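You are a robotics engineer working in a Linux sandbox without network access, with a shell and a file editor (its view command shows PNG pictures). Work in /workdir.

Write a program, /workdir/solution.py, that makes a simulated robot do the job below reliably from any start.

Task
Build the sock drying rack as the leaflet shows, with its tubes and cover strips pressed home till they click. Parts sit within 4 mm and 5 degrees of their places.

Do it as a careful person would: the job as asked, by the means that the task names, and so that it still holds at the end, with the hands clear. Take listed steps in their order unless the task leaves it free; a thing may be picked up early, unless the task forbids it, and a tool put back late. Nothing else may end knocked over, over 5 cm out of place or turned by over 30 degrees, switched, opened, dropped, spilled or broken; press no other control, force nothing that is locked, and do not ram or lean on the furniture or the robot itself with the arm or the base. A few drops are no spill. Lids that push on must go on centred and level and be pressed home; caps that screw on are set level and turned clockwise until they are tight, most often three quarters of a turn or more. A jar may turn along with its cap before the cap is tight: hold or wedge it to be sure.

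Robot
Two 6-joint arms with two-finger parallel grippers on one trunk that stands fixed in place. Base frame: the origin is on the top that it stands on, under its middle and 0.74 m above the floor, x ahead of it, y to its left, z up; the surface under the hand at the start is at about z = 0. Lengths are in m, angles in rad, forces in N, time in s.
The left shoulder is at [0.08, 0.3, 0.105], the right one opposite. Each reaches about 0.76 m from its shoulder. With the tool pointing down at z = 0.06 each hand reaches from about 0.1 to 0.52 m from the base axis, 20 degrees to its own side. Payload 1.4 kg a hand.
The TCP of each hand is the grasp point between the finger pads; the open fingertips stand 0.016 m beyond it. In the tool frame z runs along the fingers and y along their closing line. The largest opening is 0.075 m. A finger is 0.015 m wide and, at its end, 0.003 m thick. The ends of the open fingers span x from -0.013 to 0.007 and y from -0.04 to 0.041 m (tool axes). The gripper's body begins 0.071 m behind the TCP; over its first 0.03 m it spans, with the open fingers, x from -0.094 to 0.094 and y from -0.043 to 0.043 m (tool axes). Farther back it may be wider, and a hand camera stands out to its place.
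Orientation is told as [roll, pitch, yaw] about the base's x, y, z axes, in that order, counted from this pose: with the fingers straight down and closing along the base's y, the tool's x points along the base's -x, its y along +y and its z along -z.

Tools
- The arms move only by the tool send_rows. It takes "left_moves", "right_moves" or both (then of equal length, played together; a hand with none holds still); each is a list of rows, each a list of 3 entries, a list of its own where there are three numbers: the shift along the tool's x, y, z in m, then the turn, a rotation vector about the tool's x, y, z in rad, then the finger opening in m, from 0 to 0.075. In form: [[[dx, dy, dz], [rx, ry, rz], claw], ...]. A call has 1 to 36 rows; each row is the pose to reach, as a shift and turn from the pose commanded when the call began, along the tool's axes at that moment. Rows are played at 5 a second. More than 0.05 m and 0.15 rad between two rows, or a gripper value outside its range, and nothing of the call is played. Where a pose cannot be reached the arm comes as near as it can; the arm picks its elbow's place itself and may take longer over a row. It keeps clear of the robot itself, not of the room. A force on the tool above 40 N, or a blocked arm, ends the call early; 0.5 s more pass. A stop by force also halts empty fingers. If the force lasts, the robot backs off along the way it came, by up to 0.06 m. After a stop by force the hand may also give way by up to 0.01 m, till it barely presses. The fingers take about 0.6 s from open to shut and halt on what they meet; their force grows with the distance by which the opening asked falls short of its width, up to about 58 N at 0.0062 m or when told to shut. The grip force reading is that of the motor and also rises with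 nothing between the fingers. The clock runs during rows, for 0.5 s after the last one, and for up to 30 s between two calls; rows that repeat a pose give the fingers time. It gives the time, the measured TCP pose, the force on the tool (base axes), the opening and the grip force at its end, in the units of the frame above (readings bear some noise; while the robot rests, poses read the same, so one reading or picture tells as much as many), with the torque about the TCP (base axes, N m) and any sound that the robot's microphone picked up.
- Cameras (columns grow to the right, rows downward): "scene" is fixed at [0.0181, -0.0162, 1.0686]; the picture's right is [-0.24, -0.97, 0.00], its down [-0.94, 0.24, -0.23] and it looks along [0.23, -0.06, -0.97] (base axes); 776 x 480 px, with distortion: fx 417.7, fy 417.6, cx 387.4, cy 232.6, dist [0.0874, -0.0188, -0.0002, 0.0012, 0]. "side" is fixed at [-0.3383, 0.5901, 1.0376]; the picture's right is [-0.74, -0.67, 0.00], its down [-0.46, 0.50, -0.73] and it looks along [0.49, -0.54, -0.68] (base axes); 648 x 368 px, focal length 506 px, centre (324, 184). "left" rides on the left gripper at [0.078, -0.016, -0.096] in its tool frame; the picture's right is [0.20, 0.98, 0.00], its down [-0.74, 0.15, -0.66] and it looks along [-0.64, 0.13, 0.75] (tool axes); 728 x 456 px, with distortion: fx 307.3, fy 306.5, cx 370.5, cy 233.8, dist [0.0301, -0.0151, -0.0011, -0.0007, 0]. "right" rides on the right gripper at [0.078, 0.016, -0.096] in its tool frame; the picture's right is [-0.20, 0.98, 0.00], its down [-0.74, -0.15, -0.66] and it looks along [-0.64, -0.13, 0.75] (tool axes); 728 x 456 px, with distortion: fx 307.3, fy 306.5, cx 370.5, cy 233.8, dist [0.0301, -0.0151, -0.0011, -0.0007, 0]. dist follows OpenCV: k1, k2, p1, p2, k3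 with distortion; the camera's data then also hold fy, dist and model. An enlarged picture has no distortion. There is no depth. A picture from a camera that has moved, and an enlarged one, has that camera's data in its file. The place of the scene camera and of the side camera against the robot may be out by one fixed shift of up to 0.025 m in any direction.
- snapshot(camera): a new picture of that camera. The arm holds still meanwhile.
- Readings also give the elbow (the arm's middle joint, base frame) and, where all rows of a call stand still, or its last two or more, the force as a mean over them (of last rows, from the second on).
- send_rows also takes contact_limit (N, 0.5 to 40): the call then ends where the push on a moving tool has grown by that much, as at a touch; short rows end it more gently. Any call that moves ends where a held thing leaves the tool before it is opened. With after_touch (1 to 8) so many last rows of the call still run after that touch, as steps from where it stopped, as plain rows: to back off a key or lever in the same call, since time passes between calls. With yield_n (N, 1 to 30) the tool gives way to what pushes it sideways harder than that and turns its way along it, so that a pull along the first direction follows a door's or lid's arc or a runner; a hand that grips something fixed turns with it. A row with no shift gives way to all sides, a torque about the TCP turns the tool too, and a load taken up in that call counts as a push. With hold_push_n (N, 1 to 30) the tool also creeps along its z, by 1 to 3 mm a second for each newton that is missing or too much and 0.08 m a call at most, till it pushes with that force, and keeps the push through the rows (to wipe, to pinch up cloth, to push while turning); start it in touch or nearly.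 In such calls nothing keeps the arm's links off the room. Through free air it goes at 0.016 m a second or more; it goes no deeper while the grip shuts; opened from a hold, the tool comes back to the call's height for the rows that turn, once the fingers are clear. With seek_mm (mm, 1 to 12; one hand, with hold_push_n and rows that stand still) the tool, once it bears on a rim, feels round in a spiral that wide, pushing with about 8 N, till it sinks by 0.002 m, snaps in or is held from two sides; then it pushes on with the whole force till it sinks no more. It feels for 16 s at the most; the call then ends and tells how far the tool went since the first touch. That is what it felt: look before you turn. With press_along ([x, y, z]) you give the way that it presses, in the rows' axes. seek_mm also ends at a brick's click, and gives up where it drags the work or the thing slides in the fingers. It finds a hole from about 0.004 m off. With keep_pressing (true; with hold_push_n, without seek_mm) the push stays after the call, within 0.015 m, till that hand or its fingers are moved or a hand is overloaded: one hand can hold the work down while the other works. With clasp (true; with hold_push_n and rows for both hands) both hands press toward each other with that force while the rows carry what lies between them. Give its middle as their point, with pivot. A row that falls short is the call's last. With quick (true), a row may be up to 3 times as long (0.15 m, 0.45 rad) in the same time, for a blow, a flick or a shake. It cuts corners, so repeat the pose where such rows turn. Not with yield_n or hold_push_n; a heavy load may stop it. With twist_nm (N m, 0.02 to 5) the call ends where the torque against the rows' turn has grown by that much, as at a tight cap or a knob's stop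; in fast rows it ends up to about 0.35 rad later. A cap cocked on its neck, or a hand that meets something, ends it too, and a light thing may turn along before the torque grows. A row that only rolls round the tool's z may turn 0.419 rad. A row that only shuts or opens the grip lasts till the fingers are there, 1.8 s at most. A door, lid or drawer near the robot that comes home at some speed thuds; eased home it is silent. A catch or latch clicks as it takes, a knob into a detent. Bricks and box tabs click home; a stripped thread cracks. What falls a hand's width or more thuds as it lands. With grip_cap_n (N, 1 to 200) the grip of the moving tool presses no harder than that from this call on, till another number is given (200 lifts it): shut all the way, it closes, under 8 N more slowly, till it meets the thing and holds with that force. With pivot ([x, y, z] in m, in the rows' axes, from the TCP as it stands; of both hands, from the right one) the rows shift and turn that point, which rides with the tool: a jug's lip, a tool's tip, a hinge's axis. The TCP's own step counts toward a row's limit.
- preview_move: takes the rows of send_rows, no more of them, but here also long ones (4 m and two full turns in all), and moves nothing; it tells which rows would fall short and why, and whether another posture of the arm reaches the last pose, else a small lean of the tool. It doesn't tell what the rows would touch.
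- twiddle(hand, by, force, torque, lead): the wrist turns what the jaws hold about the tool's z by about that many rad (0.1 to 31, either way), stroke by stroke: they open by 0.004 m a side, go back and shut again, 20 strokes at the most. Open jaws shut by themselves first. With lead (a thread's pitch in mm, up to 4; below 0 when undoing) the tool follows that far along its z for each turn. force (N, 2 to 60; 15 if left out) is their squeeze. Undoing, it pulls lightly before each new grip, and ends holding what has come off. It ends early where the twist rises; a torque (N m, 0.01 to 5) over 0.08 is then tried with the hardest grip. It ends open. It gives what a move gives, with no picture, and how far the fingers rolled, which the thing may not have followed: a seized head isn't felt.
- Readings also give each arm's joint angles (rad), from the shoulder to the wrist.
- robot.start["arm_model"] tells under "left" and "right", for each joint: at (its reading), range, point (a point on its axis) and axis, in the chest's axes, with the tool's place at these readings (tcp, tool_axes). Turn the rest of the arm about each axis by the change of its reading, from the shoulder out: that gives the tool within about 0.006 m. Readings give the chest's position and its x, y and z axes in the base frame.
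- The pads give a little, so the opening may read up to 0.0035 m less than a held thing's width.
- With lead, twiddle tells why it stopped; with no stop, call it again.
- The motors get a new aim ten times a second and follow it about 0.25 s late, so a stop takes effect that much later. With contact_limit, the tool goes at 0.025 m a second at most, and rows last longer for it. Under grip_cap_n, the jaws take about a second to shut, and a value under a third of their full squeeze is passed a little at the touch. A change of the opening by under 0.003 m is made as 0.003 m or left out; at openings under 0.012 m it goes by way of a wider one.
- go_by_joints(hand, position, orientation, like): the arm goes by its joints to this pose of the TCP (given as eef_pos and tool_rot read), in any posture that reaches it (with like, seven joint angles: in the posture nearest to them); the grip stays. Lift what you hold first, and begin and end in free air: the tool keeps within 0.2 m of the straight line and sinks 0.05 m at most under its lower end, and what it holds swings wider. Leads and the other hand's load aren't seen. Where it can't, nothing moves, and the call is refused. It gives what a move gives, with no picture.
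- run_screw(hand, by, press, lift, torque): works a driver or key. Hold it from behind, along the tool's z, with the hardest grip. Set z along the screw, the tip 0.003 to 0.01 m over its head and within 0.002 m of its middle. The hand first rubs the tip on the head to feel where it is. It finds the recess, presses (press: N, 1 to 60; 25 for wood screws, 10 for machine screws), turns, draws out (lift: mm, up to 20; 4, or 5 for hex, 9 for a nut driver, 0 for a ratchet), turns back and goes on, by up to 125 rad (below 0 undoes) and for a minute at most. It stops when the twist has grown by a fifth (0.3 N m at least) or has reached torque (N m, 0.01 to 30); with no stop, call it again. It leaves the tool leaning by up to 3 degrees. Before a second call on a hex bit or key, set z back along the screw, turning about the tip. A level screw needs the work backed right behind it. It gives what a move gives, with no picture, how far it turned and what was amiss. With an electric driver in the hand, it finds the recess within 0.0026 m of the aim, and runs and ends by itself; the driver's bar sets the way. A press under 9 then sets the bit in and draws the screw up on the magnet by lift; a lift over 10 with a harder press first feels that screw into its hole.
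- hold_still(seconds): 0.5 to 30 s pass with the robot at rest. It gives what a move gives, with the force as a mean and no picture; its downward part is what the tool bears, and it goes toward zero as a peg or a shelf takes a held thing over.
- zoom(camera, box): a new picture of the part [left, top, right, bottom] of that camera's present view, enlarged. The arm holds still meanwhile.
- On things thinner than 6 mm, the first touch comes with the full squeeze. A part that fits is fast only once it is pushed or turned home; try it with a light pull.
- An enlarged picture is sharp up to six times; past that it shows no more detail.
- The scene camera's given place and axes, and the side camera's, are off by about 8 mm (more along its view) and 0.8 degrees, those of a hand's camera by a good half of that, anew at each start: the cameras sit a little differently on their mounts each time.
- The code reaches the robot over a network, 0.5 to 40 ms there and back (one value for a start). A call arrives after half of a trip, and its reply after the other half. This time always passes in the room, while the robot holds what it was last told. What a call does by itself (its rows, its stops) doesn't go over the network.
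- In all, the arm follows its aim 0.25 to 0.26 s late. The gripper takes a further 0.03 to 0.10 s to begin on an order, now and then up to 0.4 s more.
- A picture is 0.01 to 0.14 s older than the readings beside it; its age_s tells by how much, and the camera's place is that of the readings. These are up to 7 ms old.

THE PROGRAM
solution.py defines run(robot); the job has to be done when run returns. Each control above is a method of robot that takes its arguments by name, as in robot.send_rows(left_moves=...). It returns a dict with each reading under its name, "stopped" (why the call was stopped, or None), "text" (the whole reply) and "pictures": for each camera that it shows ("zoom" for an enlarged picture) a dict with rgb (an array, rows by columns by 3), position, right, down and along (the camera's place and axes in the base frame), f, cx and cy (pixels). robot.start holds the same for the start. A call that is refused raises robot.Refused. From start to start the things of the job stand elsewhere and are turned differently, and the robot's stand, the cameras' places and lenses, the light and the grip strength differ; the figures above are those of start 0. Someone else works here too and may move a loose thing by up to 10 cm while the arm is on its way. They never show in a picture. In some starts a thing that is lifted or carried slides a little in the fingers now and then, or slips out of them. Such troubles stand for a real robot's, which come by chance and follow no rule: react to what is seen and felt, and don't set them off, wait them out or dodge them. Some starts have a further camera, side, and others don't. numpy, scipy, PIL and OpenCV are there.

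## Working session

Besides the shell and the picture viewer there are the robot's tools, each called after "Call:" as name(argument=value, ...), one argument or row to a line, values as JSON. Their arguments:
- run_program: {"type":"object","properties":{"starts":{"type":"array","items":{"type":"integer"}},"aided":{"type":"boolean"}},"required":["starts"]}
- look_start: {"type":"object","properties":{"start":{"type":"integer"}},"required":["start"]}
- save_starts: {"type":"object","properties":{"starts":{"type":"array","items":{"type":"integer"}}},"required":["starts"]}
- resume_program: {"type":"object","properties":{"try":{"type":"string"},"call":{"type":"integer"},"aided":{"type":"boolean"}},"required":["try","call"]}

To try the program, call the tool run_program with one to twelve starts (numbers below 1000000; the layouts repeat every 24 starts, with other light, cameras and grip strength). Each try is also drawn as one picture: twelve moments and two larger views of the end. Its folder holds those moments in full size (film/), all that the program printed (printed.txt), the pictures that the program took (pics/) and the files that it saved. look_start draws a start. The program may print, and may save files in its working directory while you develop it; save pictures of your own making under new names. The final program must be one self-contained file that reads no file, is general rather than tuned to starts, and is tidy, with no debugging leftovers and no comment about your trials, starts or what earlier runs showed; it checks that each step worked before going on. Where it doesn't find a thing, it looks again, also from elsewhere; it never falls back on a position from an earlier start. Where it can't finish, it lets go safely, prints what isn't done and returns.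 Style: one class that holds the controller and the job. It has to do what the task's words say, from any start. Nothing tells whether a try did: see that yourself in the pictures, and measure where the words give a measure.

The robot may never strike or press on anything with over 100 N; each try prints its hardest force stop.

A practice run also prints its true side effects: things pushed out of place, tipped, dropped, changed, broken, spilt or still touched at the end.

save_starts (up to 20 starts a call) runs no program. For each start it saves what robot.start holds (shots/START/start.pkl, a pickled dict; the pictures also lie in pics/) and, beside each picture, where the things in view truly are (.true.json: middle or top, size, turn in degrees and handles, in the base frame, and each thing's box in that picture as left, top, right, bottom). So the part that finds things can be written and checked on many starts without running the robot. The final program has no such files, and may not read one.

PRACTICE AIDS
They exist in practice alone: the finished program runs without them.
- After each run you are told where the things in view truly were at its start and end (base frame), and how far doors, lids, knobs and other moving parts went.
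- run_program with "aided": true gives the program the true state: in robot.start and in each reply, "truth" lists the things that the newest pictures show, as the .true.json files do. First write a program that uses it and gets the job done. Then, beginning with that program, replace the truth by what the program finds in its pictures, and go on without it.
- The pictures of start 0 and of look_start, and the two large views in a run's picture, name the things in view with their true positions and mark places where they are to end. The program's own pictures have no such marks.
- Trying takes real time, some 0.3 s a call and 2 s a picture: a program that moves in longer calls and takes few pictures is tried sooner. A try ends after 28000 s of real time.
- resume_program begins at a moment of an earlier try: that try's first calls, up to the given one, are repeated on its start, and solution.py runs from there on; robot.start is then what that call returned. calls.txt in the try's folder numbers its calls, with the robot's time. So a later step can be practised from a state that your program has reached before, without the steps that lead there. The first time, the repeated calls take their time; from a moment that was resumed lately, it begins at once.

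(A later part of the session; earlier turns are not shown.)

```bash
cd /workdir; cat src/shapes.py
```

```text
# ---------------------------------------------------------------- shapes of the parts

SOCKET_X, SOCKET_Y, SOCKET_TOP, TRAY_FLOOR = 0.112, 0.076, 0.0333, 0.006
TUBE_R, TUBE_LENGTH = 0.008, 0.16
HALF_BAR, HALF_WIDTH, PEG_X, STRIP_TOP = 0.1075, 0.010, 0.0991, 0.0098
RAIL_UNDER, RAIL_NOTCH, RAIL_TOP, PEG_TOP = 0.0168, 0.0278, 0.039, 0.046
ROD_R, HALF_ROD = 0.005, 0.1312
RAIL_LEVEL = TRAY_FLOOR + TUBE_LENGTH - 0.016
NOTCHES = (np.arange(6) - 2.5) * 0.034
HOLDER_SLOTS = (np.arange(4) - 1.5) * 0.06
POLE_HEIGHT = 0.8
SOCKETS = list(itertools.product((-SOCKET_X, SOCKET_X), (-SOCKET_Y, SOCKET_Y)))
TEAL, YELLOW, WHITE, WOOD, DARK, GREY, STEEL, UNSEEN, PALE = range(9)


def ring(centre, axis, radius, count):
    """Points of a circle and its tangents there."""
    axis = unit(axis)
    u = unit(np.cross(axis, np.eye(3)[np.argmin(np.abs(axis))]))
    angle = np.arange(count)[:, None] * 2 * np.pi / count
    spokes = np.cos(angle) * u + np.sin(angle) * np.cross(axis, u)
    return np.asarray(centre) + radius * spokes, np.cross(axis, spokes)


def along(a, b, spacing):
    """Evenly spread points between two ends."""
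    a, b = np.asarray(a, float), np.asarray(b, float)
    count = max(1, round(np.linalg.norm(b - a) / spacing))
    return a + (np.arange(count)[:, None] + 0.5) / count * (b - a)


def edge(points, tangents, colour, radius=0.0):
    """Edge samples; with a radius they lie on the outline of a cylinder round these points."""
    rows = np.c_[points, np.broadcast_to(tangents, points.shape), np.tile([radius, colour], (len(points), 1))]
    return [("edges", rows)]


def line(a, b, colour, spacing=0.004, radius=0.0):
    return edge(along(a, b, spacing), unit(np.subtract(b, a)), colour, radius)


def circle(centre, axis, radius, colour, count=16):
    return edge(*ring(centre, axis, radius, count), colour)


def hull(corners, colour=UNSEEN):
    """A convex solid, which hides what is behind it."""
    corners = np.asarray(corners, float)
    centre = (corners.min(0) + corners.max(0)) / 2
    return [("solids", SimpleNamespace(planes=np.unique(ConvexHull(corners).equations.round(6), axis=0),
                                       centre=centre, radius=np.linalg.norm(corners - centre, axis=1).max(),
                                       colour=colour))]


def corners_of(low, high):
    return np.array(list(itertools.product(*zip(low, high))), float)


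def box(low, high, colour, spacing):
    corners = corners_of(low, high)
    return sum((line(a, b, colour, spacing) for a, b in itertools.combinations(corners, 2)
                if np.count_nonzero(a != b) == 1), hull(corners, colour))


def cylinder(a, b, radius, colour, spacing=0.004, rims=(0, 1), count=16):
    axis = np.subtract(b, a)
    pieces = hull(np.vstack([ring(end, axis, radius, 14)[0] for end in (a, b)]), colour)
    pieces += line(a, b, colour, spacing, radius) + line(a, b, colour, spacing, -radius)
    return sum((circle((a, b)[end], axis, radius, colour, count) for end in rims), pieces)


def bulk(low, high, radius=0.0):
    """A box, grown by a radius, that the arms keep clear of."""
    return [("bulk", np.r_[np.add(low, high) / 2, np.abs(np.subtract(high, low)) / 2, radius])]


def make_shape(pieces):
    def every(name):
        return [value for key, value in pieces if key == name]
    return SimpleNamespace(edges=np.vstack(every("edges") + [np.zeros((0, 8))]), solids=every("solids"),
                           bulk=np.reshape(every("bulk"), (-1, 7)))


def base_shape():
    pieces = hull(corners_of((-0.14, -0.105, 0), (0.14, 0.105, TRAY_FLOOR)))
    pieces += bulk((-0.14, -0.105, 0), (0.14, 0.105, TRAY_FLOOR))
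    for s in (-1, 1):
        for rim in (((s * 0.136, -0.1, 0), (s * 0.14, 0.1, 0.016)),
                    ((-0.135, s * 0.101, 0), (0.135, s * 0.105, 0.016))):
            pieces += hull(corners_of(*rim)) + bulk(*rim)
    for x, y in SOCKETS:
        pieces += cylinder((x, y, TRAY_FLOOR), (x, y, SOCKET_TOP), 0.014, TEAL, 0.003, count=32)
        pieces += bulk((x - 0.01, y - 0.01, 0), (x + 0.01, y + 0.01, SOCKET_TOP - 0.004), 0.004)
    return make_shape(pieces)


def tube_shape():
    pieces = cylinder((0, 0, 0.0012), (0, 0, TUBE_LENGTH - 0.0012), TUBE_R, STEEL, 0.003, count=32)
    return make_shape(pieces + bulk((0, 0, 0.006), (0, 0, TUBE_LENGTH - 0.006), TUBE_R))


def rail_shape():
    pieces = hull(corners_of((-HALF_BAR, -HALF_WIDTH, RAIL_UNDER), (HALF_BAR, HALF_WIDTH, RAIL_NOTCH)), TEAL)
    pieces += bulk((-HALF_BAR, -HALF_WIDTH, RAIL_UNDER), (HALF_BAR, HALF_WIDTH, RAIL_TOP))
    outline, bevel, half_notch = [], 0.0018, 0.0056
    for a, b in zip(np.r_[-HALF_BAR, NOTCHES + half_notch], np.r_[NOTCHES - half_notch, HALF_BAR]):
        tooth = [(a, RAIL_NOTCH), (a, RAIL_TOP - bevel), (a + bevel, RAIL_TOP),
                 (b - bevel, RAIL_TOP), (b, RAIL_TOP - bevel), (b, RAIL_NOTCH)]
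        pieces += hull([(x, y, z) for x, z in tooth for y in (-HALF_WIDTH, HALF_WIDTH)], TEAL)
        outline += tooth
    outline[0], outline[-1] = (-HALF_BAR, RAIL_UNDER), (HALF_BAR, RAIL_UNDER)
    for (x0, z0), (x1, z1) in zip(outline, outline[1:] + outline[:1]):
        pieces += line((x0, -HALF_WIDTH, z0), (x0, HALF_WIDTH, z0), TEAL, 0.007)
        if np.hypot(x1 - x0, z1 - z0) > 2 * bevel:
            pieces += sum((line((x0, y, z0), (x1, y, z1), TEAL) for y in (-HALF_WIDTH, HALF_WIDTH)), [])
    for s in (-1, 1):
        pieces += cylinder((s * SOCKET_Y, 0, 0), (s * SOCKET_Y, 0, RAIL_UNDER), 0.0135, TEAL, count=24)
        pieces += bulk((s * SOCKET_Y - 0.012, -0.012, 0), (s * SOCKET_Y + 0.012, 0.012, RAIL_UNDER))
        pieces += cylinder((s * PEG_X, 0, RAIL_TOP), (s * PEG_X, 0, PEG_TOP), 0.0028, TEAL, rims=(1,), count=10)
        pieces += bulk((s * PEG_X, 0, RAIL_TOP), (s * PEG_X, 0, PEG_TOP - 0.002), 0.003)
    return make_shape(pieces)


def rod_shape():
    neck = HALF_ROD - 0.0064
    pieces = cylinder((-neck, 0, 0), (neck, 0, 0), ROD_R, WHITE, 0.008, rims=())
    for s in (-1, 1):
        pieces += cylinder((s * neck, 0, 0), (s * HALF_ROD, 0, 0), 0.0072, WHITE, 0.003)
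    return make_shape(pieces + bulk((-neck, 0, 0), (neck, 0, 0), ROD_R))


def strip_shape():
    ends = (-HALF_BAR, -HALF_WIDTH, 0), (HALF_BAR, HALF_WIDTH, STRIP_TOP)
    pieces = box(*ends, YELLOW, 0.003) + bulk(*ends)
    for s in (-1, 1):
        pieces += circle((s * PEG_X, 0, STRIP_TOP), UP, 0.0035, YELLOW)
    return make_shape(pieces)


def holder_shape():
    ends = (-0.115, -0.03, 0), (0.115, 0.03, 0.032)
    return make_shape(box(*ends, WOOD, 0.006) + bulk(*ends))


def rest_shape():
    pieces = bulk((-0.08, -0.1075, 0), (0.08, 0.1075, 0.008))
    return make_shape(sum((bulk((s * 0.055, -0.1075, 0), (s * 0.075, 0.1075, 0.025)) for s in (-1, 1)), pieces))


def leaflet_shape():
    """The leaflet leans back from its lower edge, which lies along x; its back is toward +y."""
    return make_shape(sum((bulk((-0.22, 0.5 * z, 0), (0.22, 0.2, z + 0.045)) for z in np.arange(0, 0.26, 0.045)), []))


def body_shape(eye_level):
    """The arms' feet and the camera's pole. A camera that sits on the pole, instead of above it, looks past it."""
    pieces = bulk((-0.012, 0, 0), (-0.012, 0, 1.5), 0.035) + bulk((-0.012, 0, 0), (-0.012, 0, 0.02), 0.055)
    pieces += hull(corners_of((-0.03, -0.02, 0), (0.01, 0.02, POLE_HEIGHT if eye_level > POLE_HEIGHT else 0.1)))
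    for x, y, z in ARM_FOOT.values():
        pieces += bulk((x, y, 0), (x + 0.005, y, z), 0.05) + bulk((x - 0.038, y - 0.1, 0), (x + 0.038, y + 0.1, 0.02))
    return make_shape(pieces)


def guard_shape():
    """What the robot's own check keeps the hands away from."""
    pieces = bulk((-0.014, 0, 0), (-0.014, 0, 1.5), 0.006) + bulk((-0.033, 0, 0), (-0.033, 0, 0.032), 0.06)
    for _, y, _ in ARM_FOOT.values():
        pieces += bulk((0.036, y, 0.104), (0.036, y, 0.144), 0.044) + bulk((0.053, y, 0), (0.053, y, 0.075), 0.032)
        pieces += bulk((-0.006, y - 0.082, 0), (0.07, y + 0.082, 0.046), 0.015)
    return make_shape(pieces)


def room_shape():
    """The table and the wall behind it."""
    return make_shape(bulk((-2, -2, -1), (2, 2, -0.002)) + bulk((0.76, -2, 0), (1, 2, 2)))


def finger_shape(side):
    """A finger, in the tool's frame when the hand is shut."""
    outline = np.array([(-43.3, 0.9, -31.7), (-15.5, -0.9, -0.9), (-3.4, -0.9, 12.7), (6.5, -0.8, 13),
                        (7.5, 1.6, 12.9), (7.7, 6.3, -14.1), (8, 20.9, -50)])
    waist = [(8, 0.3, -14), (-27.3, -0.1, -14), (-26, 5, -14), outline[5]]
    root = [(9, 3, -60), (8, 21, -60), (-66, 2.5, -57), (-66, 20, -57), outline[0], outline[6]]
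    heel = [(x, y, z) for y in (4, 22) for x, z in ((-48, -36), (-96, -52), (-96, -60), (-48, -60))]
    scale = np.array([1, side, 1]) * 1e-3
    pieces = sum((hull(np.array(part) * scale, DARK) for part in ([*outline[1:5], *waist], waist + root, heel)), [])
    return make_shape(sum((line(a * scale, b * scale, DARK, 0.0025) for a, b in zip(outline, outline[1:])), pieces))


def link_shapes(eye):
    """What hides the view on each link of an arm, and on its tool with the camera at `eye`."""
    extents = {0: [((-0.04, -0.04, -0.105), (0.05, 0.04, 0.04))],
               1: [((-0.035, -0.04, 0), (0.035, 0.04, 0.3))],
               2: [((-0.095, -0.05, -0.04), (0.035, 0.05, 0.08)), ((-0.09, -0.036, 0.08), (-0.03, 0.036, 0.28))],
               3: [((-0.08, -0.036, -0.03), (0.035, 0.036, 0.11))],
               6: [((-0.096, -0.048, -0.088), (0.008, 0.048, -0.06)), ((-0.092, -0.032, -0.2), (-0.012, 0.032, -0.088)),
                   ((-0.02, eye[1] - 0.008, -0.125), (0.07, eye[1] + 0.008, -0.108)),
                   (eye + (-0.01, -0.016, -0.03), eye + (0.028, 0.016, 0.008))]}
    return {link: make_shape(sum((hull(corners_of(*ends)) for ends in boxes), [])) for link, boxes in extents.items()}


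SHAPES = {"base": base_shape(), "tube": tube_shape(), "rail": rail_shape(), "rod": rod_shape(),
          "strip": strip_shape(), "holder": holder_shape(), "rest": rest_shape(), "leaflet": leaflet_shape(),
          "guard": guard_shape(), "room": room_shape()}
SERIALS = itertools.count()


def make_thing(kind, local, parent=None, play=None, shape=None):
    """Something rigid, placed in its parent's frame; `play` tells how far that may be wrong."""
    return SimpleNamespace(serial=next(SERIALS), kind=kind, local=local, parent=parent, play=play,
                           shape=shape or SHAPES.get(kind), seat=None, origin=None, astray=False, clicks=0, failures=0)


def where(thing):
    return thing.local if thing.parent is None else where(thing.parent) @ thing.local


def put(thing, world_pose, parent, play):
    thing.local = world_pose.copy() if parent is None else inv(where(parent)) @ world_pose
    thing.parent, thing.play = parent, play


def lineage(thing):
    return [thing] + (lineage(thing.parent) if thing.parent else [])


def bounds(thing, margin=0.0):
    rows = thing.shape.bulk
    reach = rows[:, 3:6] + rows[:, 6:] + margin
    return (rows[:, :3] - reach).min(0), (rows[:, :3] + reach).max(0)


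def extent(things, margin=0.0):
    """World points that enclose the things."""
    return np.vstack([apply(where(thing), corners_of(*bounds(thing, margin))) for thing in things])


def covers(thing, point):
    """Whether a point lies within a thing's outline, seen along the thing's z."""
    return np.all(np.abs(apply(inv(where(thing)), point))[:2] < bounds(thing, 0.004)[1][:2])


def make_kit():
    """All the things of the job. Till they are seen, a search for them begins in front of the robot."""
    kinds = "base", "rail", "rail", "strip", "strip", "rest", "holder"
    *others, rest, holder = (make_thing(kind, shifted(0.3 * EX)) for kind in kinds)
    return ([*others, rest, holder]
            + [make_thing("rod", shifted((0, y, 0.023)), rest) for y in NOTCHES]
            + [make_thing("tube", shifted((x, 0, 0.005)), holder) for x in HOLDER_SLOTS])


def make_seats(base):
    """The places of all parts on the base, in the leaflet's order."""
    across = turned(2, np.pi / 2)
    poses = {"tube": [shifted((x, y, TRAY_FLOOR)) for x, y in SOCKETS],
             "rail": [shifted((x, 0, RAIL_LEVEL)) @ across for x in (-SOCKET_X, SOCKET_X)],
             "rod": [shifted((0, y, RAIL_LEVEL + RAIL_NOTCH + ROD_R)) for y in NOTCHES],
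             "strip": [shifted((x, 0, RAIL_LEVEL + RAIL_TOP)) @ across for x in (-SOCKET_X, SOCKET_X)]}
    return {kind: [make_thing("seat", pose, base) for pose in poses[kind]] for kind in poses}


def make_arm(hand, start):
    """What is known of an arm: its posture, its calibration and the things that ride on it."""
    eye = inv(read_pose(start, hand)) @ camera_pose(start["pictures"][hand])
    links = {i: make_thing("link", np.eye(4), shape=shape) for i, shape in link_shapes(eye[:3, 3]).items()}
    tool = links[6]
    arm = SimpleNamespace(hand=hand, links=links, tool=tool, camera=make_thing(hand, eye, tool, spread((3, 3, 6), 0.4)),
                          fingers=[make_thing("finger", np.eye(4), tool, shape=finger_shape(side)) for side in (-1, 1)],
                          grip=make_thing("grip", np.eye(4), tool, spread((2, 0.4, 2), (0.8, 2, 0.8))),
                          errors=ERROR_MEAN, bias=np.eye(4), sightings=[], load=None, held_at=None, lifted=None,
                          failures=0, opening=0.075, sag=0, in_step=True, watching=False)
    read_arm(arm, start)
    arm.command = arm.q
    return arm


def read_arm(arm, reply):
    arm.q = joint_angles(inv(shifted(ARM_FOOT[arm.hand])) @ read_pose(reply, arm.hand))
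    arm.gap, arm.readings = reply[arm.hand + "_finger_gap"], list(reply[arm.hand + "_joint angles"])
    frames = true_frames(arm.hand, arm.errors, arm.q)
    for i, link in arm.links.items():
        link.local = frames[i]
    arm.tool.local = frames[6] @ arm.bias
    for side, finger in zip((-1, 1), arm.fingers):
        finger.local = shifted(side * arm.gap / 2 * EY)
```

```bash
cd /workdir; cat src/vision.py
```

```text
# ---------------------------------------------------------------- seeing

def ramp(x, low, high):
    return np.clip((x - low) / (high - low), 0, 1)


def table_colour(picture):
    """The colour that the wooden top has in this camera."""
    pixels = picture["rgb"][::4, ::4].reshape(-1, 3) + 1.0
    red, warm = np.log(pixels[:, 0] / pixels[:, 1]), np.log(pixels[:, 1] / pixels[:, 2])
    wooden = (red > 0.12) & (red < 0.48) & (warm > 0.2) & (warm < 0.65)
    pixels = pixels[wooden] if wooden.sum() > 50 else pixels
    return np.median(pixels[pixels[:, 1] >= np.percentile(pixels[:, 1], 40)], 0)


def likeness(rgb, colour):
    """How much pixels, given relative to the table's colour, look like a material (0 to 1)."""
    log = np.log(np.maximum(rgb, 1e-3))
    green, warm, light = log[..., 1] - log[..., 0], log[..., 1] - log[..., 2], log[..., 1]
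    if colour == TEAL:
        return ramp(green + 0.5 * warm, 0.16, 0.34) * ramp(green, 0.15, 0.25)
    if colour == YELLOW:
        return ramp(warm + 0.4 * light, 0.18, 0.36) * ramp(warm, 0.05, 0.15) * ramp(green, -0.4, -0.3)
    if colour == WHITE:
        lit = ramp(light - 1.5 * warm, 0.25, 0.55) * ramp(warm, 0.02, -0.08)
        return np.maximum(lit, 0.5 * ramp(green - warm, 0.2, 0.35) * ramp(light, -0.6, -0.3)) * ramp(green, 0.45, 0.35)
    if colour == WOOD:
        return ramp(light + 3 * green, -0.4, -0.7) * ramp(green, 0.05, -0.03) * ramp(green, -0.55, -0.4)
    if colour == DARK:
        return ramp(light, -0.3, -0.55) * ramp(green, 0.5, 0.35)
    if colour == GREY:
        return ramp(green - warm, 0.22, 0.4) * ramp(light, 0.35, 0.15)
    plain = 1 - np.maximum(likeness(rgb, TEAL), likeness(rgb, YELLOW))
    return plain * ramp(green - warm, 0.03, 0.15) * ramp(light, -1, -0.6) if colour == PALE else plain


def make_view(picture, camera):
    """A picture, prepared for fitting, with the camera (a thing) that took it."""
    rgb = cv2.GaussianBlur(picture["rgb"].astype(np.float32), (0, 0), 0.8)
    return SimpleNamespace(camera=camera, rgb=(rgb + 8) / (np.float32(camera.table) + 8),
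                           size=np.array(rgb.shape[1::-1]), centre=np.array([picture["cx"], picture["cy"]]),
                           focal=np.array([picture["f"], picture.get("fy", picture["f"])]),
                           lens=np.asarray(picture.get("dist", np.zeros(5)), float))


def changes(view, former):
    """A fixed camera's view with what differs from a former one painted grey, and the rest like the bare table."""
    changed = ramp(np.linalg.norm(np.log(view.rgb / former.rgb), axis=2, keepdims=True), 0.05, 0.3)
    return SimpleNamespace(**{**vars(view), "rgb": 1 + changed * np.float32((-0.2, 0, 0.2))})


def project(view, points):
    """Pixels and depths of world points."""
    local = apply(inv(where(view.camera)), points)
    depth = local[..., 2]
    x, y = np.moveaxis(local[..., :2], -1, 0) / np.maximum(depth, 1e-3)
    k1, k2, p1, p2, k3 = view.lens
    r2 = np.minimum(x * x + y * y, 2.5)
    gain = 1 + r2 * (k1 + r2 * (k2 + r2 * k3)) + 2 * np.clip(p1 * y + p2 * x, -0.01, 0.01)
    return np.stack([x * gain + p2 * r2, y * gain + p1 * r2], -1) * view.focal + view.centre, depth


def in_picture(view, pixels, depth):
    return (depth > 0.02) & np.all((pixels > 3) & (pixels < view.size - 4), axis=-1)


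def colours_at(view, pixels):
    return cv2.remap(view.rgb, pixels.astype(np.float32), None, cv2.INTER_LINEAR, borderMode=cv2.BORDER_REPLICATE)


def cast(things, eye, targets):
    """Distance to, and colour of, what the rays from the eye through the targets meet first."""
    rays = unit(targets - eye)
    reach, colour = np.full(len(rays), np.inf), np.full(len(rays), UNSEEN)
    for thing in things:
        T = where(thing)
        local_eye, local_rays = apply(inv(T), eye), rays @ T[:3, :3]
        for solid in thing.shape.solids:
            way = solid.centre - local_eye
            outside = way @ way - solid.radius ** 2
            near = np.flatnonzero(local_rays @ way > (np.sqrt(outside) if outside > 0 else -np.inf))
            if len(near):
                slope = local_rays[near] @ solid.planes[:, :3].T
                slope[np.abs(slope) < 1e-9] = 1e-9
                cut = -(solid.planes @ np.r_[local_eye, 1]) / slope
                entry, leave = np.where(slope < 0, cut, -np.inf).max(1), np.where(slope > 0, cut, np.inf).min(1)
                first = (entry > 0) & (entry < leave) & (entry < reach[near])
                reach[near[first]], colour[near[first]] = entry[first], solid.colour
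    return reach, colour


def keep_samples(group, which):
    for name in ("points", "tangents", "across", "colours", "outline"):
        setattr(group, name, getattr(group, name)[which])
    return group


def edges_in_picture(view, thing):
    """The group of a thing's edge samples that fall into a view, in the thing's frame."""
    rows = thing.shape.edges
    points, tangents, radii = rows[:, :3], rows[:, 3:6], rows[:, 6:7]
    eye = apply(inv(where(thing)), where(view.camera)[:3, 3])
    across = unit(np.cross(tangents, points - eye))
    toward = np.cross(tangents, across)
    lean = np.clip(np.abs(radii) / np.maximum(np.sum((eye - points) * toward, 1, keepdims=True), 1e-6), 0, 1)
    points = points + radii * np.sqrt(1 - lean ** 2) * across + np.abs(radii) * lean * toward
    group = SimpleNamespace(view=view, thing=thing, points=points, tangents=tangents, across=across,
                            colours=rows[:, 7].astype(int), outline=np.zeros(len(rows), bool))
    return keep_samples(group, in_picture(view, *project(view, apply(where(thing), points))))


def visible_edges(view, things, occluders):
    """Groups of edge samples that nothing hides; `outline` marks those that border another colour."""
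    eye = where(view.camera)[:3, 3]
    groups = [g for g in (edges_in_picture(view, thing) for thing in things) if len(g.points)]
    if not groups:
        return []
    targets = []
    for g in groups:
        T = where(g.thing)
        gap = np.maximum(0.0008, 1.5 * np.linalg.norm(apply(T, g.points) - eye, axis=1) / view.focal[0])[:, None]
        targets.append(np.stack([apply(T, g.points + k * gap * g.across) for k in (0, -1, 1)], 1))
    cuts = np.cumsum([len(t) for t in targets])[:-1]
    hits = [np.split(column.reshape(-1, 3), cuts) for column in cast(occluders, eye, np.vstack(targets).reshape(-1, 3))]
    for g, target, reach, colour in zip(groups, targets, *hits):
        ahead = np.linalg.norm(target[:, :1] - eye, axis=2) - reach
        own = colour[:, 1:] == g.colours[:, None]
        hidden = (ahead[:, 0] > 0.0015) | np.any(~own & (ahead[:, 1:] > 0.004), axis=1)
        g.outline = own[:, 0] != own[:, 1]
        g.across = np.where(own[:, :1], g.across, -g.across)
        keep_samples(g, ~hidden & own.any(1))
    return [g for g in groups if len(g.points)]


def locate_samples(g):
    """Projects a group's samples; their normals point out of the thing."""
    g.world = apply(where(g.thing), g.points)
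    steps = apply(where(g.thing), g.points + 1e-4 * np.array([g.tangents, g.across]))
    g.pixels, depth = project(g.view, g.world)
    g.depth = np.maximum(depth, 0.01)
    tangent, outward = project(g.view, steps)[0] - g.pixels
    normals = unit(tangent)[:, ::-1] * [1, -1]
    g.normals = normals * np.where(np.sum(normals * outward, 1) < 0, -1, 1)[:, None]
    g.noise = np.hypot(0.4, 0.00015 * g.view.focal[0] / g.depth)


def sample_slopes(g, free):
    """Pixels by which each sample moves along its normal per small motion of each free thing."""
    camera = where(g.view.camera)
    local = apply(inv(camera), g.world)
    slope = np.c_[g.normals, -np.sum(g.normals * local[:, :2], 1) / g.depth]
    slope = slope * (g.view.focal[0] / g.depth)[:, None] @ camera[:3, :3].T
    J = np.zeros((len(local), 6 * len(free)))
    seen, seeing = lineage(g.thing), lineage(g.view.camera)
    for i, thing in enumerate(free):
        sign = (thing in seen) - (thing in seeing)
        if sign:
            T = where(thing)
            J[:, 6 * i:6 * i + 6] = sign * np.c_[slope @ T[:3, :3], np.cross(g.world - T[:3, 3], slope) @ T[:3, :3]]
    return J


def match_samples(g, reach):
    """Finds each sample's edge in the picture, within `reach` pixels along its normal."""
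    step = np.maximum(reach / 11, 0.7)[:, None]
    offsets = np.arange(-14, 15) * step
    rgb = colours_at(g.view, g.pixels[:, None] + offsets[..., None] * g.normals[:, None])
    change = np.linalg.norm(rgb[:, 2:] - rgb[:, :-2], axis=2)
    before, peak, after = change[:, 1:-3], change[:, 2:-2], change[:, 3:-1]
    contrast = peak / (0.3 + rgb[:, 3:-3].mean(2))
    like = np.ones(offsets.shape)
    colours = np.where((g.colours == WHITE) & (g.world[:, 2] > 0.1), PALE, g.colours)  # shaded, before the leaflet
    for colour in np.unique(colours):
        like[colours == colour] = likeness(rgb[colours == colour], colour)
    inner, outer = like[:, :-6], like[:, 6:]
    distinct = ~np.isin(colours, (STEEL, PALE))[:, None]
    fitting = np.where(g.outline[:, None], inner * (1 - 0.9 * distinct * outer), np.maximum(inner, outer))
    offsets = offsets[:, 3:-3]
    score = fitting * contrast / (contrast + 0.08) * (contrast > 0.035) * (peak >= before) * (peak > after)
    score *= np.exp(-0.7 * (offsets / reach[:, None]) ** 2) * (np.abs(offsets) <= reach[:, None])
    best = np.arange(len(score)), score.argmax(1)
    bend = np.minimum(before[best] - 2 * peak[best] + after[best], -1e-6)
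    g.miss = offsets[best] + np.clip(0.5 * (before[best] - after[best]) / bend, -0.5, 0.5) * step[:, 0]
    g.found = score[best] > 0.12


def fit_edges(views, things, free, occluders, rounds=9):
    """Moves the free things, within their play, till the edges of `things` match the views."""
    priors = np.array([thing.local for thing in free])
    play = np.concatenate([thing.play for thing in free])
    for k, share in enumerate(np.r_[np.geomspace(2.5, 0.1, rounds - 2), 0, 0]):
        if k % 3 == 0 or k == rounds - 2:
            groups = [g for view in views for g in visible_edges(view, things, occluders)]
        rows = [np.zeros((0, len(play) + 1))]
        for g in groups:
            locate_samples(g)
            J = sample_slopes(g, free)
            doubt = np.minimum(share * np.linalg.norm(J * play, axis=1), 90)
            match_samples(g, np.maximum(doubt, 6 * g.noise))
            close = doubt * g.depth / g.view.focal[0] < 0.002
            noise = np.hypot(g.noise, doubt / 6) * np.where(g.outline, 1, 1.5)
            rows.append((np.c_[J, g.miss] / noise[:, None])[g.found & (g.outline | close)])
        rows = np.vstack(rows)
        J, miss = rows[:, :-1], rows[:, -1]
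        drift = twist(inv(priors) @ np.array([thing.local for thing in free])).ravel()
        step = np.zeros(len(play))
        for _ in range(5):
            weight = 0.2 / (1 + ((miss - J @ step) / 2.5) ** 2) ** 2
            information = (J.T * weight) @ J + np.diag(play ** -2.0)
            step = np.linalg.solve(information, J.T @ (weight * miss) - drift / play ** 2)
        for thing, motion in zip(free, step.reshape(-1, 6)):
            thing.local = thing.local @ untwist(motion)
    return SimpleNamespace(views=views, groups=groups, free=free, covariance=inv(information))


def support(fit, things, camera=None):
    """The share of the things' outline, or of all their edges, that the pictures bear out,
    and the count of the outline's samples."""
    groups = [g for g in fit.groups if g.thing in things and (camera is None or camera is g.view.camera)]
    found, outline = np.hstack([np.zeros((2, 0), bool)] + [(g.found, g.outline) for g in groups])
    return max(hits.sum() / max(len(hits), 1) for hits in (found, found[outline])), outline.sum()


def agreement(fit, thing):
    """How many of a thing's samples lie right on an edge in the pictures, less some for the outline that is missing."""
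    return sum(np.sum(g.found & (np.abs(g.miss) < 3 * g.noise)) - 0.3 * np.sum(g.outline & ~g.found)
               for g in fit.groups if g.thing is thing)


def covariance_of(fit, thing):
    i = 6 * fit.free.index(thing)
    return fit.covariance[i:i + 6, i:i + 6]


def depths_at(view, things, cell=4):
    """A function that gives the depth of the nearest of the things at and around any pixels."""
    pixels = np.float32(np.mgrid[:view.size[0]:cell, :view.size[1]:cell].T + cell / 2)
    rays = cv2.undistortPoints(((pixels - view.centre) / view.focal).reshape(-1, 1, 2), np.eye(3), view.lens)
    rays, camera = np.c_[rays[:, 0], np.ones(len(rays))], where(view.camera)
    depth = cast(things, camera[:3, 3], apply(camera, rays))[0] / np.linalg.norm(rays, axis=1)
    depth = cv2.erode(np.minimum(depth, 9).reshape(pixels.shape[:2]), np.ones((3, 3))).T
    return lambda at: depth[tuple(np.moveaxis(np.clip(at, 0, view.size - 1).astype(int) // cell, -1, 0))]


def align(views, things, mover, occluders, step, x=0, y=0, z=0, pitch=0, yaw=0):
    """Gives `mover` that motion, out to so many millimetres and degrees, which lays the most of the things'
    outline on borders of their colour. Tells whether any was clearly better than none."""
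    steps = spread(step, 0.6 * step)
    counts = np.round(spread((x, y, z), (0, pitch, yaw)) / steps)
    grid = np.stack(np.meshgrid(*[np.arange(-count, count + 1) for count in counts]), -1).reshape(-1, 6) * steps
    moves = where(mover) @ untwist(grid) @ inv(where(mover))
    lengthwise = not counts[1:].any()
    score = -2.5 * grid.any(1) - np.linalg.norm(grid / spread(20, 10), axis=1)
    for view in views:
        ahead = depths_at(view, [thing for thing in occluders if thing not in things])
        for g in (g for g in visible_edges(view, things, things) if g.outline.any()):
            keep_samples(g, g.outline | lengthwise)
            sides = apply(where(g.thing), np.vstack([g.points + side * steps[0] * g.across for side in (-0.8, 0.8)]))
            pixels, depth = project(view, sides @ moves[:, :3, :3].transpose(0, 2, 1) + moves[:, None, :3, 3])
            shown = in_picture(view, pixels, depth) & (depth < ahead(pixels) + 0.004)
            inner, outer = np.split(colours_at(view, pixels), 2, axis=1)
            contrast = np.sum((inner - outer) ** 2, 2) / (0.3 + (inner + outer).mean(2) / 2) ** 2
            like = np.maximum(likeness(inner, g.colours[0]), likeness(outer, g.colours[0]) * ~g.outline)
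            evidence = like * contrast / (contrast + 0.02) - np.where(g.outline, 0.25, 0.1)
            idle = lengthwise & (np.abs(g.tangents @ (inv(where(g.thing)) @ where(mover))[:3, 0]) > 0.99)
            score += evidence * shown[:, :len(g.points)] @ np.where(idle, 0.2, 1)
    mover.local = mover.local @ untwist(grid[score.argmax()])
    return grid[score.argmax()].any()


UNKNOWN = 0.3  # the likeness that a hidden spot is taken to have
MAP_STEP = 0.0025
MAP_X, MAP_Y = np.arange(-0.12, 0.8, MAP_STEP), np.arange(-1.05, 1.05, MAP_STEP)


def top_map(view, height, screens=()):
    """The picture as seen from straight above on a level plane, and which cells it shows past the screens."""
    x, y = np.meshgrid(MAP_X, MAP_Y, indexing="ij")
    pixels, depth = project(view, np.stack([x, y, np.full_like(x, height)], -1))
    return colours_at(view, pixels), in_picture(view, pixels, depth) & (depths_at(view, screens)(pixels) > depth + 0.1)


def table_like(rgb):
    return (np.abs(np.diff(np.log(rgb), axis=2)).max(2) < 0.14) & (rgb[..., 1] > 0.4)


def is_bare(view, points):
    """Whether the table shows, with nothing on it, around each of the points."""
    rgb, covered = top_map(view, 0)
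    bare = cv2.erode(np.uint8(covered & table_like(rgb)), np.ones((13, 13), np.uint8))
    return bare[np.searchsorted(MAP_X, points[..., 0]), np.searchsorted(MAP_Y, points[..., 1])] > 0


def match_bars(view, screens, colour, height, length, width, rows=(0,)):
    """Yields the likeliest places (x, y, heading) for parallel bars of one colour lying level."""
    rgb, covered = top_map(view, height, screens)
    wood = np.float32(covered & table_like(rgb))
    light = cv2.blur(wood * rgb[..., 1] + 0.02, (71, 71)) / cv2.blur(wood + 0.02, (71, 71))
    like = np.float32((likeness(rgb / light[..., None], colour) - UNKNOWN) * covered)
    half = int(np.hypot(length / 2, width / 2 + max(rows)) / MAP_STEP) + 6
    dx, dy = np.mgrid[-half:half + 1, -half:half + 1] * MAP_STEP
    best, headings = np.full(like.shape, -1, np.float32), np.zeros(like.shape)
    for heading in np.radians(np.arange(0, 180, 3.0)):
        u, v = dx * np.cos(heading) + dy * np.sin(heading), dy * np.cos(heading) - dx * np.sin(heading)
        beside = np.min([np.abs(v - row) for row in rows], 0) - width / 2
        beyond = np.abs(u) - length / 2
        out = np.maximum(beside, beyond)
        inside = ramp(out, 0.001, -0.001)
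        border = ramp(out, 0.001, 0.004) * (out < 0.012) * np.where(beside < 0, 4, 1)
        score = cv2.filter2D(like, -1, np.float32(inside / inside.sum() - border / border.sum()),
                             borderType=cv2.BORDER_CONSTANT)
        headings[score > best] = heading
        best = np.maximum(best, score)
    for _ in range(12):
        i, j = np.unravel_index(best.argmax(), best.shape)
        if best[i, j] < 0.22:
            break
        yield MAP_X[i], MAP_Y[j], headings[i, j]
        dx, dy, heading = MAP_X[:, None] - MAP_X[i], MAP_Y - MAP_Y[j], headings[i, j]
        best[(np.abs(dx * np.cos(heading) + dy * np.sin(heading)) < 0.7 * length)
             & (np.abs(dy * np.cos(heading) - dx * np.sin(heading)) < 0.8 * width + 0.006)] = -1


def match_posts(view, screens):
    """Yields the likeliest places (x, y) for a tube that stands on end."""
    score = np.mean([likeness(top_map(view, z)[0], GREY) for z in np.linspace(0.005, TUBE_LENGTH, 12)], 0)
    score = (cv2.blur(score, (5, 5)) - cv2.blur(score, (31, 31))) * top_map(view, 0, screens)[1]
    for _ in range(12):
        i, j = np.unravel_index(score.argmax(), score.shape)
        if score[i, j] < 0.45:
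            break
        yield MAP_X[i], MAP_Y[j]
        score[np.hypot(MAP_X[:, None] - MAP_X[i], MAP_Y - MAP_Y[j]) < 0.04] = 0


def leaflet_pose(view, base_centre):
    """Where the leaflet stands behind the base: a wide pale patch with bare wood in front of it and beside it."""
    rgb, covered = top_map(view, 0.01)
    pale = np.float32(np.where(covered, np.maximum(likeness(rgb, GREY), likeness(rgb, WHITE)), 0.5))
    behind, beside = np.mgrid[-24:25, -100:101] * MAP_STEP
    inside = (behind >= 0) & (np.abs(beside) < 0.215)
    around = (behind > -0.025) & ~inside
    score = cv2.filter2D(pale, -1, np.float32(inside / inside.sum() - around / around.sum()))
    score[(MAP_X[:, None] < base_centre[0] + 0.1) | (np.abs(MAP_Y - base_centre[1]) > 0.3)] = -1
    i, j = np.unravel_index(score.argmax(), score.shape)
    return shifted((MAP_X[i] - 0.015, MAP_Y[j], 0)) @ turned(2, -np.pi / 2)
```

```bash
cd /workdir; cat src/dev.py exp/tubes.py; cat seg.sh; cat lib.py
```

```text
# ======== dev only
import sys,pickle,time,traceback,os
np.set_printoptions(precision=1,suppress=True,linewidth=170)
DEV=SimpleNamespace(times={},truth=[],n=0,b=None,t=0,calls=0,t0=time.time(),out=open('log.txt','w',buffering=1))
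def say(*a): print(f'[{DEV.calls} {DEV.t:.0f}s]',*a,file=DEV.out)
NAMES={'rack base':('base',.017),'notched rail':('rail',.0235),'cover strip':('strip',.005),'drying rod':('rod',0),'upright tube':('tube',.08),'tube holder':('holder',.016)}
def mid(t): return apply(where(t),[0,0,dict(NAMES.values()).get(t.kind,0)])
def versus(t):
    c=[x for x in DEV.truth if NAMES.get(x['name'],'?')[0]==t.kind]
    if not c: return f'{t.kind}@{mid(t)*1000}'
    x=min(c,key=lambda x:np.linalg.norm(x['centre']-mid(t)))
    return f"{t.kind} true {np.array(x['centre'])*1000} tilt {x['tilt']} est-true {(mid(t)-x['centre'])*1000}"
class Spy:
    def __init__(s,r): s.r=r;s.start=r.start;s.Refused=r.Refused
    def __getattr__(s,n):
        def f(**k):
            t=time.time();r=getattr(s.r,n)(**k);e=DEV.times.setdefault(n+k.get('camera',''),[0,0]);e[0]+=1;e[1]+=time.time()-t;DEV.calls+=1;DEV.t=r.get('time',DEV.t)
            if r.get('truth') and r.get('pictures'):
                DEV.truth=r['truth']+([x for x in DEV.truth if all(x['name']!=y['name'] or np.abs(np.subtract(x['centre'],y['centre'])).max()>.003 for y in r['truth'])] if n=='zoom' else [])
            if r.get('pictures'): os.makedirs('rp',exist_ok=True);pickle.dump((n,k,[{a:b for a,b in p.items() if a!='rgb'} for p in r['pictures'].values()][0],r.get('truth')),open(f'rp/{DEV.calls}.pkl','wb'))
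            extra=[l for l in r['text'].split('\n') if l and not l.startswith(('time','left_','right_','chest','taken','left joints allow','right joints allow','stops so far'))]
            if r.get('stopped'): say('STOPPED',r['stopped'])
            if extra and n not in('zoom',): say('TEXT',n,extra)
            return r
        return f
_fit=fit_edges
def fit_edges(views,things,free,occ,rounds=9):
    before=[t.local for t in free];F=_fit(views,things,free,occ,rounds);DEV.n+=1
    os.makedirs('fits',exist_ok=True);tile([draw(F,v) for v in views],min(2,len(views)),f'fits/{DEV.n:03d}.jpg')
    sup={}
    for g in F.groups: sup.setdefault((g.view.camera,),None) if 0 else None
    kinds=sorted({t.kind for t in things})
    say(f'  fit {DEV.n}',' | '.join(c.kind+': '+' '.join('%s %.2f/%d'%(k,*s) for k in kinds for s in[support(F,[t for t in things if t.kind==k],c)] if s[1]) for c in {id(v.camera):v.camera for v in views}.values()))
    if len(free)<5: say('     ',*[f'{t.kind} {twist(inv(b)@t.local)*1000}' for t,b in zip(free,before)])
    return F
def wrap(name,after=None,before=None):
    f=getattr(RackBuilder,name)
    def g(self,*a,**k):
        if before: before(self,*a,**k)
        r=f(self,*a,**k)
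        if after: after(self,r,*a,**k)
        return r
    setattr(RackBuilder,name,g)
def dpose(A,B): return np.r_[B[:3,3]-A[:3,3],twist(B@inv(A))[3:]]*1000
wrap('survey',lambda s,r:[say(versus(t)) for DEV.truth in[s.robot.start.get('truth',[])] for t in s.things] if not s.arms[0].sightings else 0)
wrap('calibrate',lambda s,r,a:say('errors',a.hand,len(a.sightings),a.errors*1000))
wrap('settle',lambda s,r,a,q,*k,**kw:say('settle',dpose(link_frames(q)[6],link_frames(a.q)[6])))
DEV.trail=[]
DEV.joints=open('joints.txt','w',buffering=1)
def played(s,r,a,*k,**kw):
    DEV.trail.append(where(a.tool)[:3,3]);names=[f.name for f in traceback.extract_stack() if f.name not in('g','played')][-3:]
    print(DEV.calls,a.hand,'/'.join(names),a.load.kind if a.load else '-',*np.r_[DEV.q0,a.command-a.sag,a.sag+np.zeros(6),a.q].round(4).tolist(),file=DEV.joints)
wrap('play',played,lambda s,a,*k,**kw:setattr(DEV,'q0',a.q))
wrap('draw_out',lambda s,r,*a:r or say('!! STUCK'))
wrap('glide',lambda s,r,a,T,*k,**kw:say('glide',dpose(T,where(a.tool)),'F',r[a.hand+'_ft_force'],'gap',a.gap,*(['trail',*[(p-T[:3,3])@T[:3,:3]*1000 for p in DEV.trail]] if kw else [])),lambda *a,**k:DEV.trail.clear())
wrap('press',lambda s,r,a,T,p,f:say('press',f,dpose(T,where(a.tool)),'F',r.get(a.hand+'_mean force')))
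_hits=agreement
def agreement(F,t):
    r=_hits(F,t);say('  hits',r);return r
wrap('look',lambda s,r,a,loose=(),*k,**kw:[say('   ',versus(t)) for t in [*loose,a.load] if t and t.shape])
_mis=misplacement
def misplacement(p,T):
    r=_mis(p,T);f=sys._getframe(1).f_code.co_name
    if f!='inspect' or abs(r).max()>.0015: say('misplaced',f,p.kind,r.ravel()*1000)
    return r
_align=align
def align(v,t,m,*a,**k):
    b=m.local;r=_align(v,t,m,*a,**k);d=twist(inv(b)@m.local)*1000
    if r: say('  ALIGN',m.kind,t[0].kind,d)
    return r
wrap('insert',lambda s,r,*a:say('inserted' if r else '!! MISS'))
wrap('post_watcher',lambda s,r,a,t:say('watcher',s.other(a).watching,where(s.other(a).camera)[:3,3]*1000,s.other(a).q))
wrap('pick',before=lambda s,a,p,g:say('==== PICK',a.hand,p.kind,mid(p)*1000,'grasp',g[:3,3]*1000,np.degrees(np.arctan2(g[0,2],-g[2,2])).round()))
wrap('place',lambda s,r,a,t:say('==== PLACED' if s.part.seat else '==== LAID',s.part.kind,apply(inv(where(t)),mid(s.part))*1000),lambda s,a,t:say('==== PLACE',s.part.kind,t.local[:3,3]*1000,where(t)[:3,3]*1000))
wrap('best_turn',lambda s,r,a,p,T,g:say('turn',np.degrees(Rotation.from_matrix(r[:3,:3]).as_euler('xyz')),'q',(posture(a,where(T)@r@g)*100).round(),'guard',guard_clearance(a,posture(a,where(T)@r@g)[None])*1000))
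wrap('opening_for',lambda s,r,a,p,T:r>HANDLING[p.kind].opening+.001 and say('!! wide',round(r*1000)))
wrap('put_back',before=lambda s,a:say('!! PUTBACK'))
wrap('lose',before=lambda s,t:say('!! LOSE',t.kind,mid(t)*1000))
wrap('try_out',lambda s,r,t,*a:say('  try',t.kind,round(r[0],2),mid(t)*1000))
wrap('locate',lambda s,r,t,c:say('locate',t.kind,bool(r),versus(t)))
def keep(s,r):
    for t in s.of_kind(s.part.kind): t.seat and say('   ',versus(t))
    dump(s,f'st/{DEV.calls}.pkl')
wrap('inspect',keep)
wrap('recover',before=lambda s,a:a is s.arms[0] and say('!! TROUBLE',traceback.format_exc().strip().split('\n')[-1],'IN',[f.name for f in traceback.extract_tb(sys.exc_info()[2]) if f.name!='g']))
wrap('press_with_fingertips',before=lambda s,t:say('==== PRESS'))
def dump(s,name,extra=None):
    cams=[s.scene]+[a.camera for a in s.arms]+[SimpleNamespace(view=s.outset)]*bool(s.outset);rgb=[c.view.rgb for c in cams]
    for c in cams: c.view.rgb=None
    os.makedirs(name.split('/')[0],exist_ok=True);pickle.dump({**{k:v for k,v in vars(s).items() if k not in('robot','troubles')},'extra':extra},open(name,'wb'))
    for c,x in zip(cams,rgb): c.view.rgb=x
wrap('look',before=lambda s,a,loose=(),subject=None,sliding=None:dump(s,f'lk/{DEV.calls}.pkl',(a,loose,subject,sliding)))
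_run=run;RESUME=None
def run(robot):
    try:
        if RESUME:
            b=RackBuilder.__new__(RackBuilder);vars(b).update(pickle.loads(RESUME));b.robot=Spy(robot);b.troubles=RuntimeError,ValueError,robot.Refused
            for a in b.arms: a.sag=0;a.in_step=False
            b.outset=b.snapshot(b.scene);b.assemble()
        else: _run(Spy(robot))
    except Exception: say(traceback.format_exc());print(traceback.format_exc()[-600:])
    print('real',round(time.time()-DEV.t0),'cpu',round(time.process_time()),{k:(a,round(b)) for k,(a,b) in DEV.times.items()})

# tubes only, with the true tilt logged after the grip and after the lift
_unf=RackBuilder.unfinished
RackBuilder.unfinished=lambda s:[p for p in _unf(s) if p.kind=='tube']
def truly(s,tag,part):
    tr=s.robot.r.snapshot(camera='scene').get('truth',[]);h=s.kit[6];H=[x for x in tr if x['name']=='tube holder']
    c=[x for x in tr if x['name']=='upright tube'];x=min(c,key=lambda x:np.linalg.norm(x['centre']-mid(part))) if c else None
    say('TRULY',tag,'tube',x and (x['tilt'],np.array(x['centre'])*1000),'est lean',np.degrees(where(part)[:2,2]),'holder',H and (np.array(H[0]['centre'])*1000,H[0]['yaw'],H[0]['tilt']),'est',mid(h)*1000,round(np.degrees(heading_of(h.local)),1))
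wrap('take_hold',before=lambda s,a,p,g:truly(s,'gripped',p))
wrap('pick',lambda s,r,a,p,g:truly(s,'lifted',p),lambda s,a,p,g:truly(s,'before',p))
#!/bin/bash
# seg.sh RUN START FROM TO : compact log between two calls
python3 - "$@" <<'P'
import sys,re,numpy as np
r,s,a,b=map(int,sys.argv[1:5]);full=len(sys.argv)>5;base=np.zeros(3)
for l in open(f'/workdir/runs/{r:03d}_start{s}/log.txt'):
    m=re.match(r'\[(\d+) \d+s\] +(.*)',l)
    if not m: continue
    n,t=int(m[1]),m[2];e=re.search(r'est-true \[(.*)\]',t)
    if e and t.startswith('base'): base=np.array(e[1].split(),float);continue
    if not a<=n<=b: continue
    if e: t=t[:e.start()]+'err '+str((np.array(e[1].split(),float)-base).round(1))
    if not full:
        if t.startswith(('fit','settle','misplaced height')): continue
        if t.startswith('link'):
            if 'grip' not in t: continue
            t=t[t.index('grip'):]
    print(n,re.sub(r' +',' ',t).replace('[ ','[').replace('misplaced ','')[:200],end='\n' if full or not t.startswith('grip') else ' | ')
P
import os;os.environ['OPENBLAS_NUM_THREADS']='1'
import pickle,sys,time,json,os
PARTS=[f for f in ('kin','shapes','vision','plan','main') if os.path.exists(f'/workdir/src/{f}.py')]
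for _f in PARTS: exec(compile(open(f'/workdir/src/{_f}.py').read(),f'/workdir/src/{_f}.py','exec'))
exec(open('/workdir/src/draw.py').read())
def load(s): return pickle.load(open(f'/workdir/shots/{s}/start.pkl','rb'))
def state(run,s,call=None):
    d=f'/workdir/runs/{run:03d}_start{s}/st';calls=sorted(int(f[:-4]) for f in os.listdir(d))
    c=max(k for k in calls if call is None or k<=call);b=RackBuilder.__new__(RackBuilder);vars(b).update(pickle.load(open(f'{d}/{c}.pkl','rb')));b.call=c;return b
SERIALS=itertools.count(5000)
def lk(run,s,call):
    d=f'/workdir/runs/{run:03d}_start{s}';b=RackBuilder.__new__(RackBuilder);vars(b).update(pickle.load(open(f'{d}/lk/{call}.pkl','rb')))
    pic=dict(zip(sorted(int(f[:-4]) for f in os.listdir(d+'/rp')),sorted((f for f in os.listdir(d+'/pics') if f.endswith('png') and not f.startswith('000')),key=lambda f:int(f.split('_')[0]))))
    class R:
        n=call;Refused=KeyError;truth=[]
        def shot(r,name):
            r.n+=1;_,k,p,t=pickle.load(open(f'{d}/rp/{r.n}.pkl','rb'));r.truth=r.truth+(t or [])
            return dict(text='',pictures={name:dict(p,rgb=cv2.imread(f'{d}/pics/{pic[r.n]}')[...,::-1])})
        def snapshot(r,camera): return r.shot(camera)
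        def zoom(r,camera,box): return r.shot('zoom')
    for t in b.kit: t.shape=SHAPES[t.kind]
    b.robot=R();return b
def looks(run,s): return sorted(int(f[:-4]) for f in os.listdir(f'/workdir/runs/{run:03d}_start{s}/lk'))
def pics(run,s):
    d=f'/workdir/runs/{run:03d}_start{s}';out={}
    for n,f in zip(sorted(int(f[:-4]) for f in os.listdir(d+'/rp')),sorted((f for f in os.listdir(d+'/pics') if f.endswith('png') and not f.startswith('000')),key=lambda f:int(f.split('_')[0]))):
        k,a,p,t=pickle.load(open(f'{d}/rp/{n}.pkl','rb'));out[n]=SimpleNamespace(call=k,camera=a['camera'],p=p,truth=t,file=f'{d}/pics/{f}')
    return out
def pic(x): return dict(x.p,rgb=cv2.imread(x.file)[...,::-1])
def around(run,s,call):
    P=pics(run,s);S=[n for n,x in P.items() if x.call=='snapshot' and x.camera=='scene'];return P[max(n for n in S if n<call)],P[min(n for n in S if n>call)]
```

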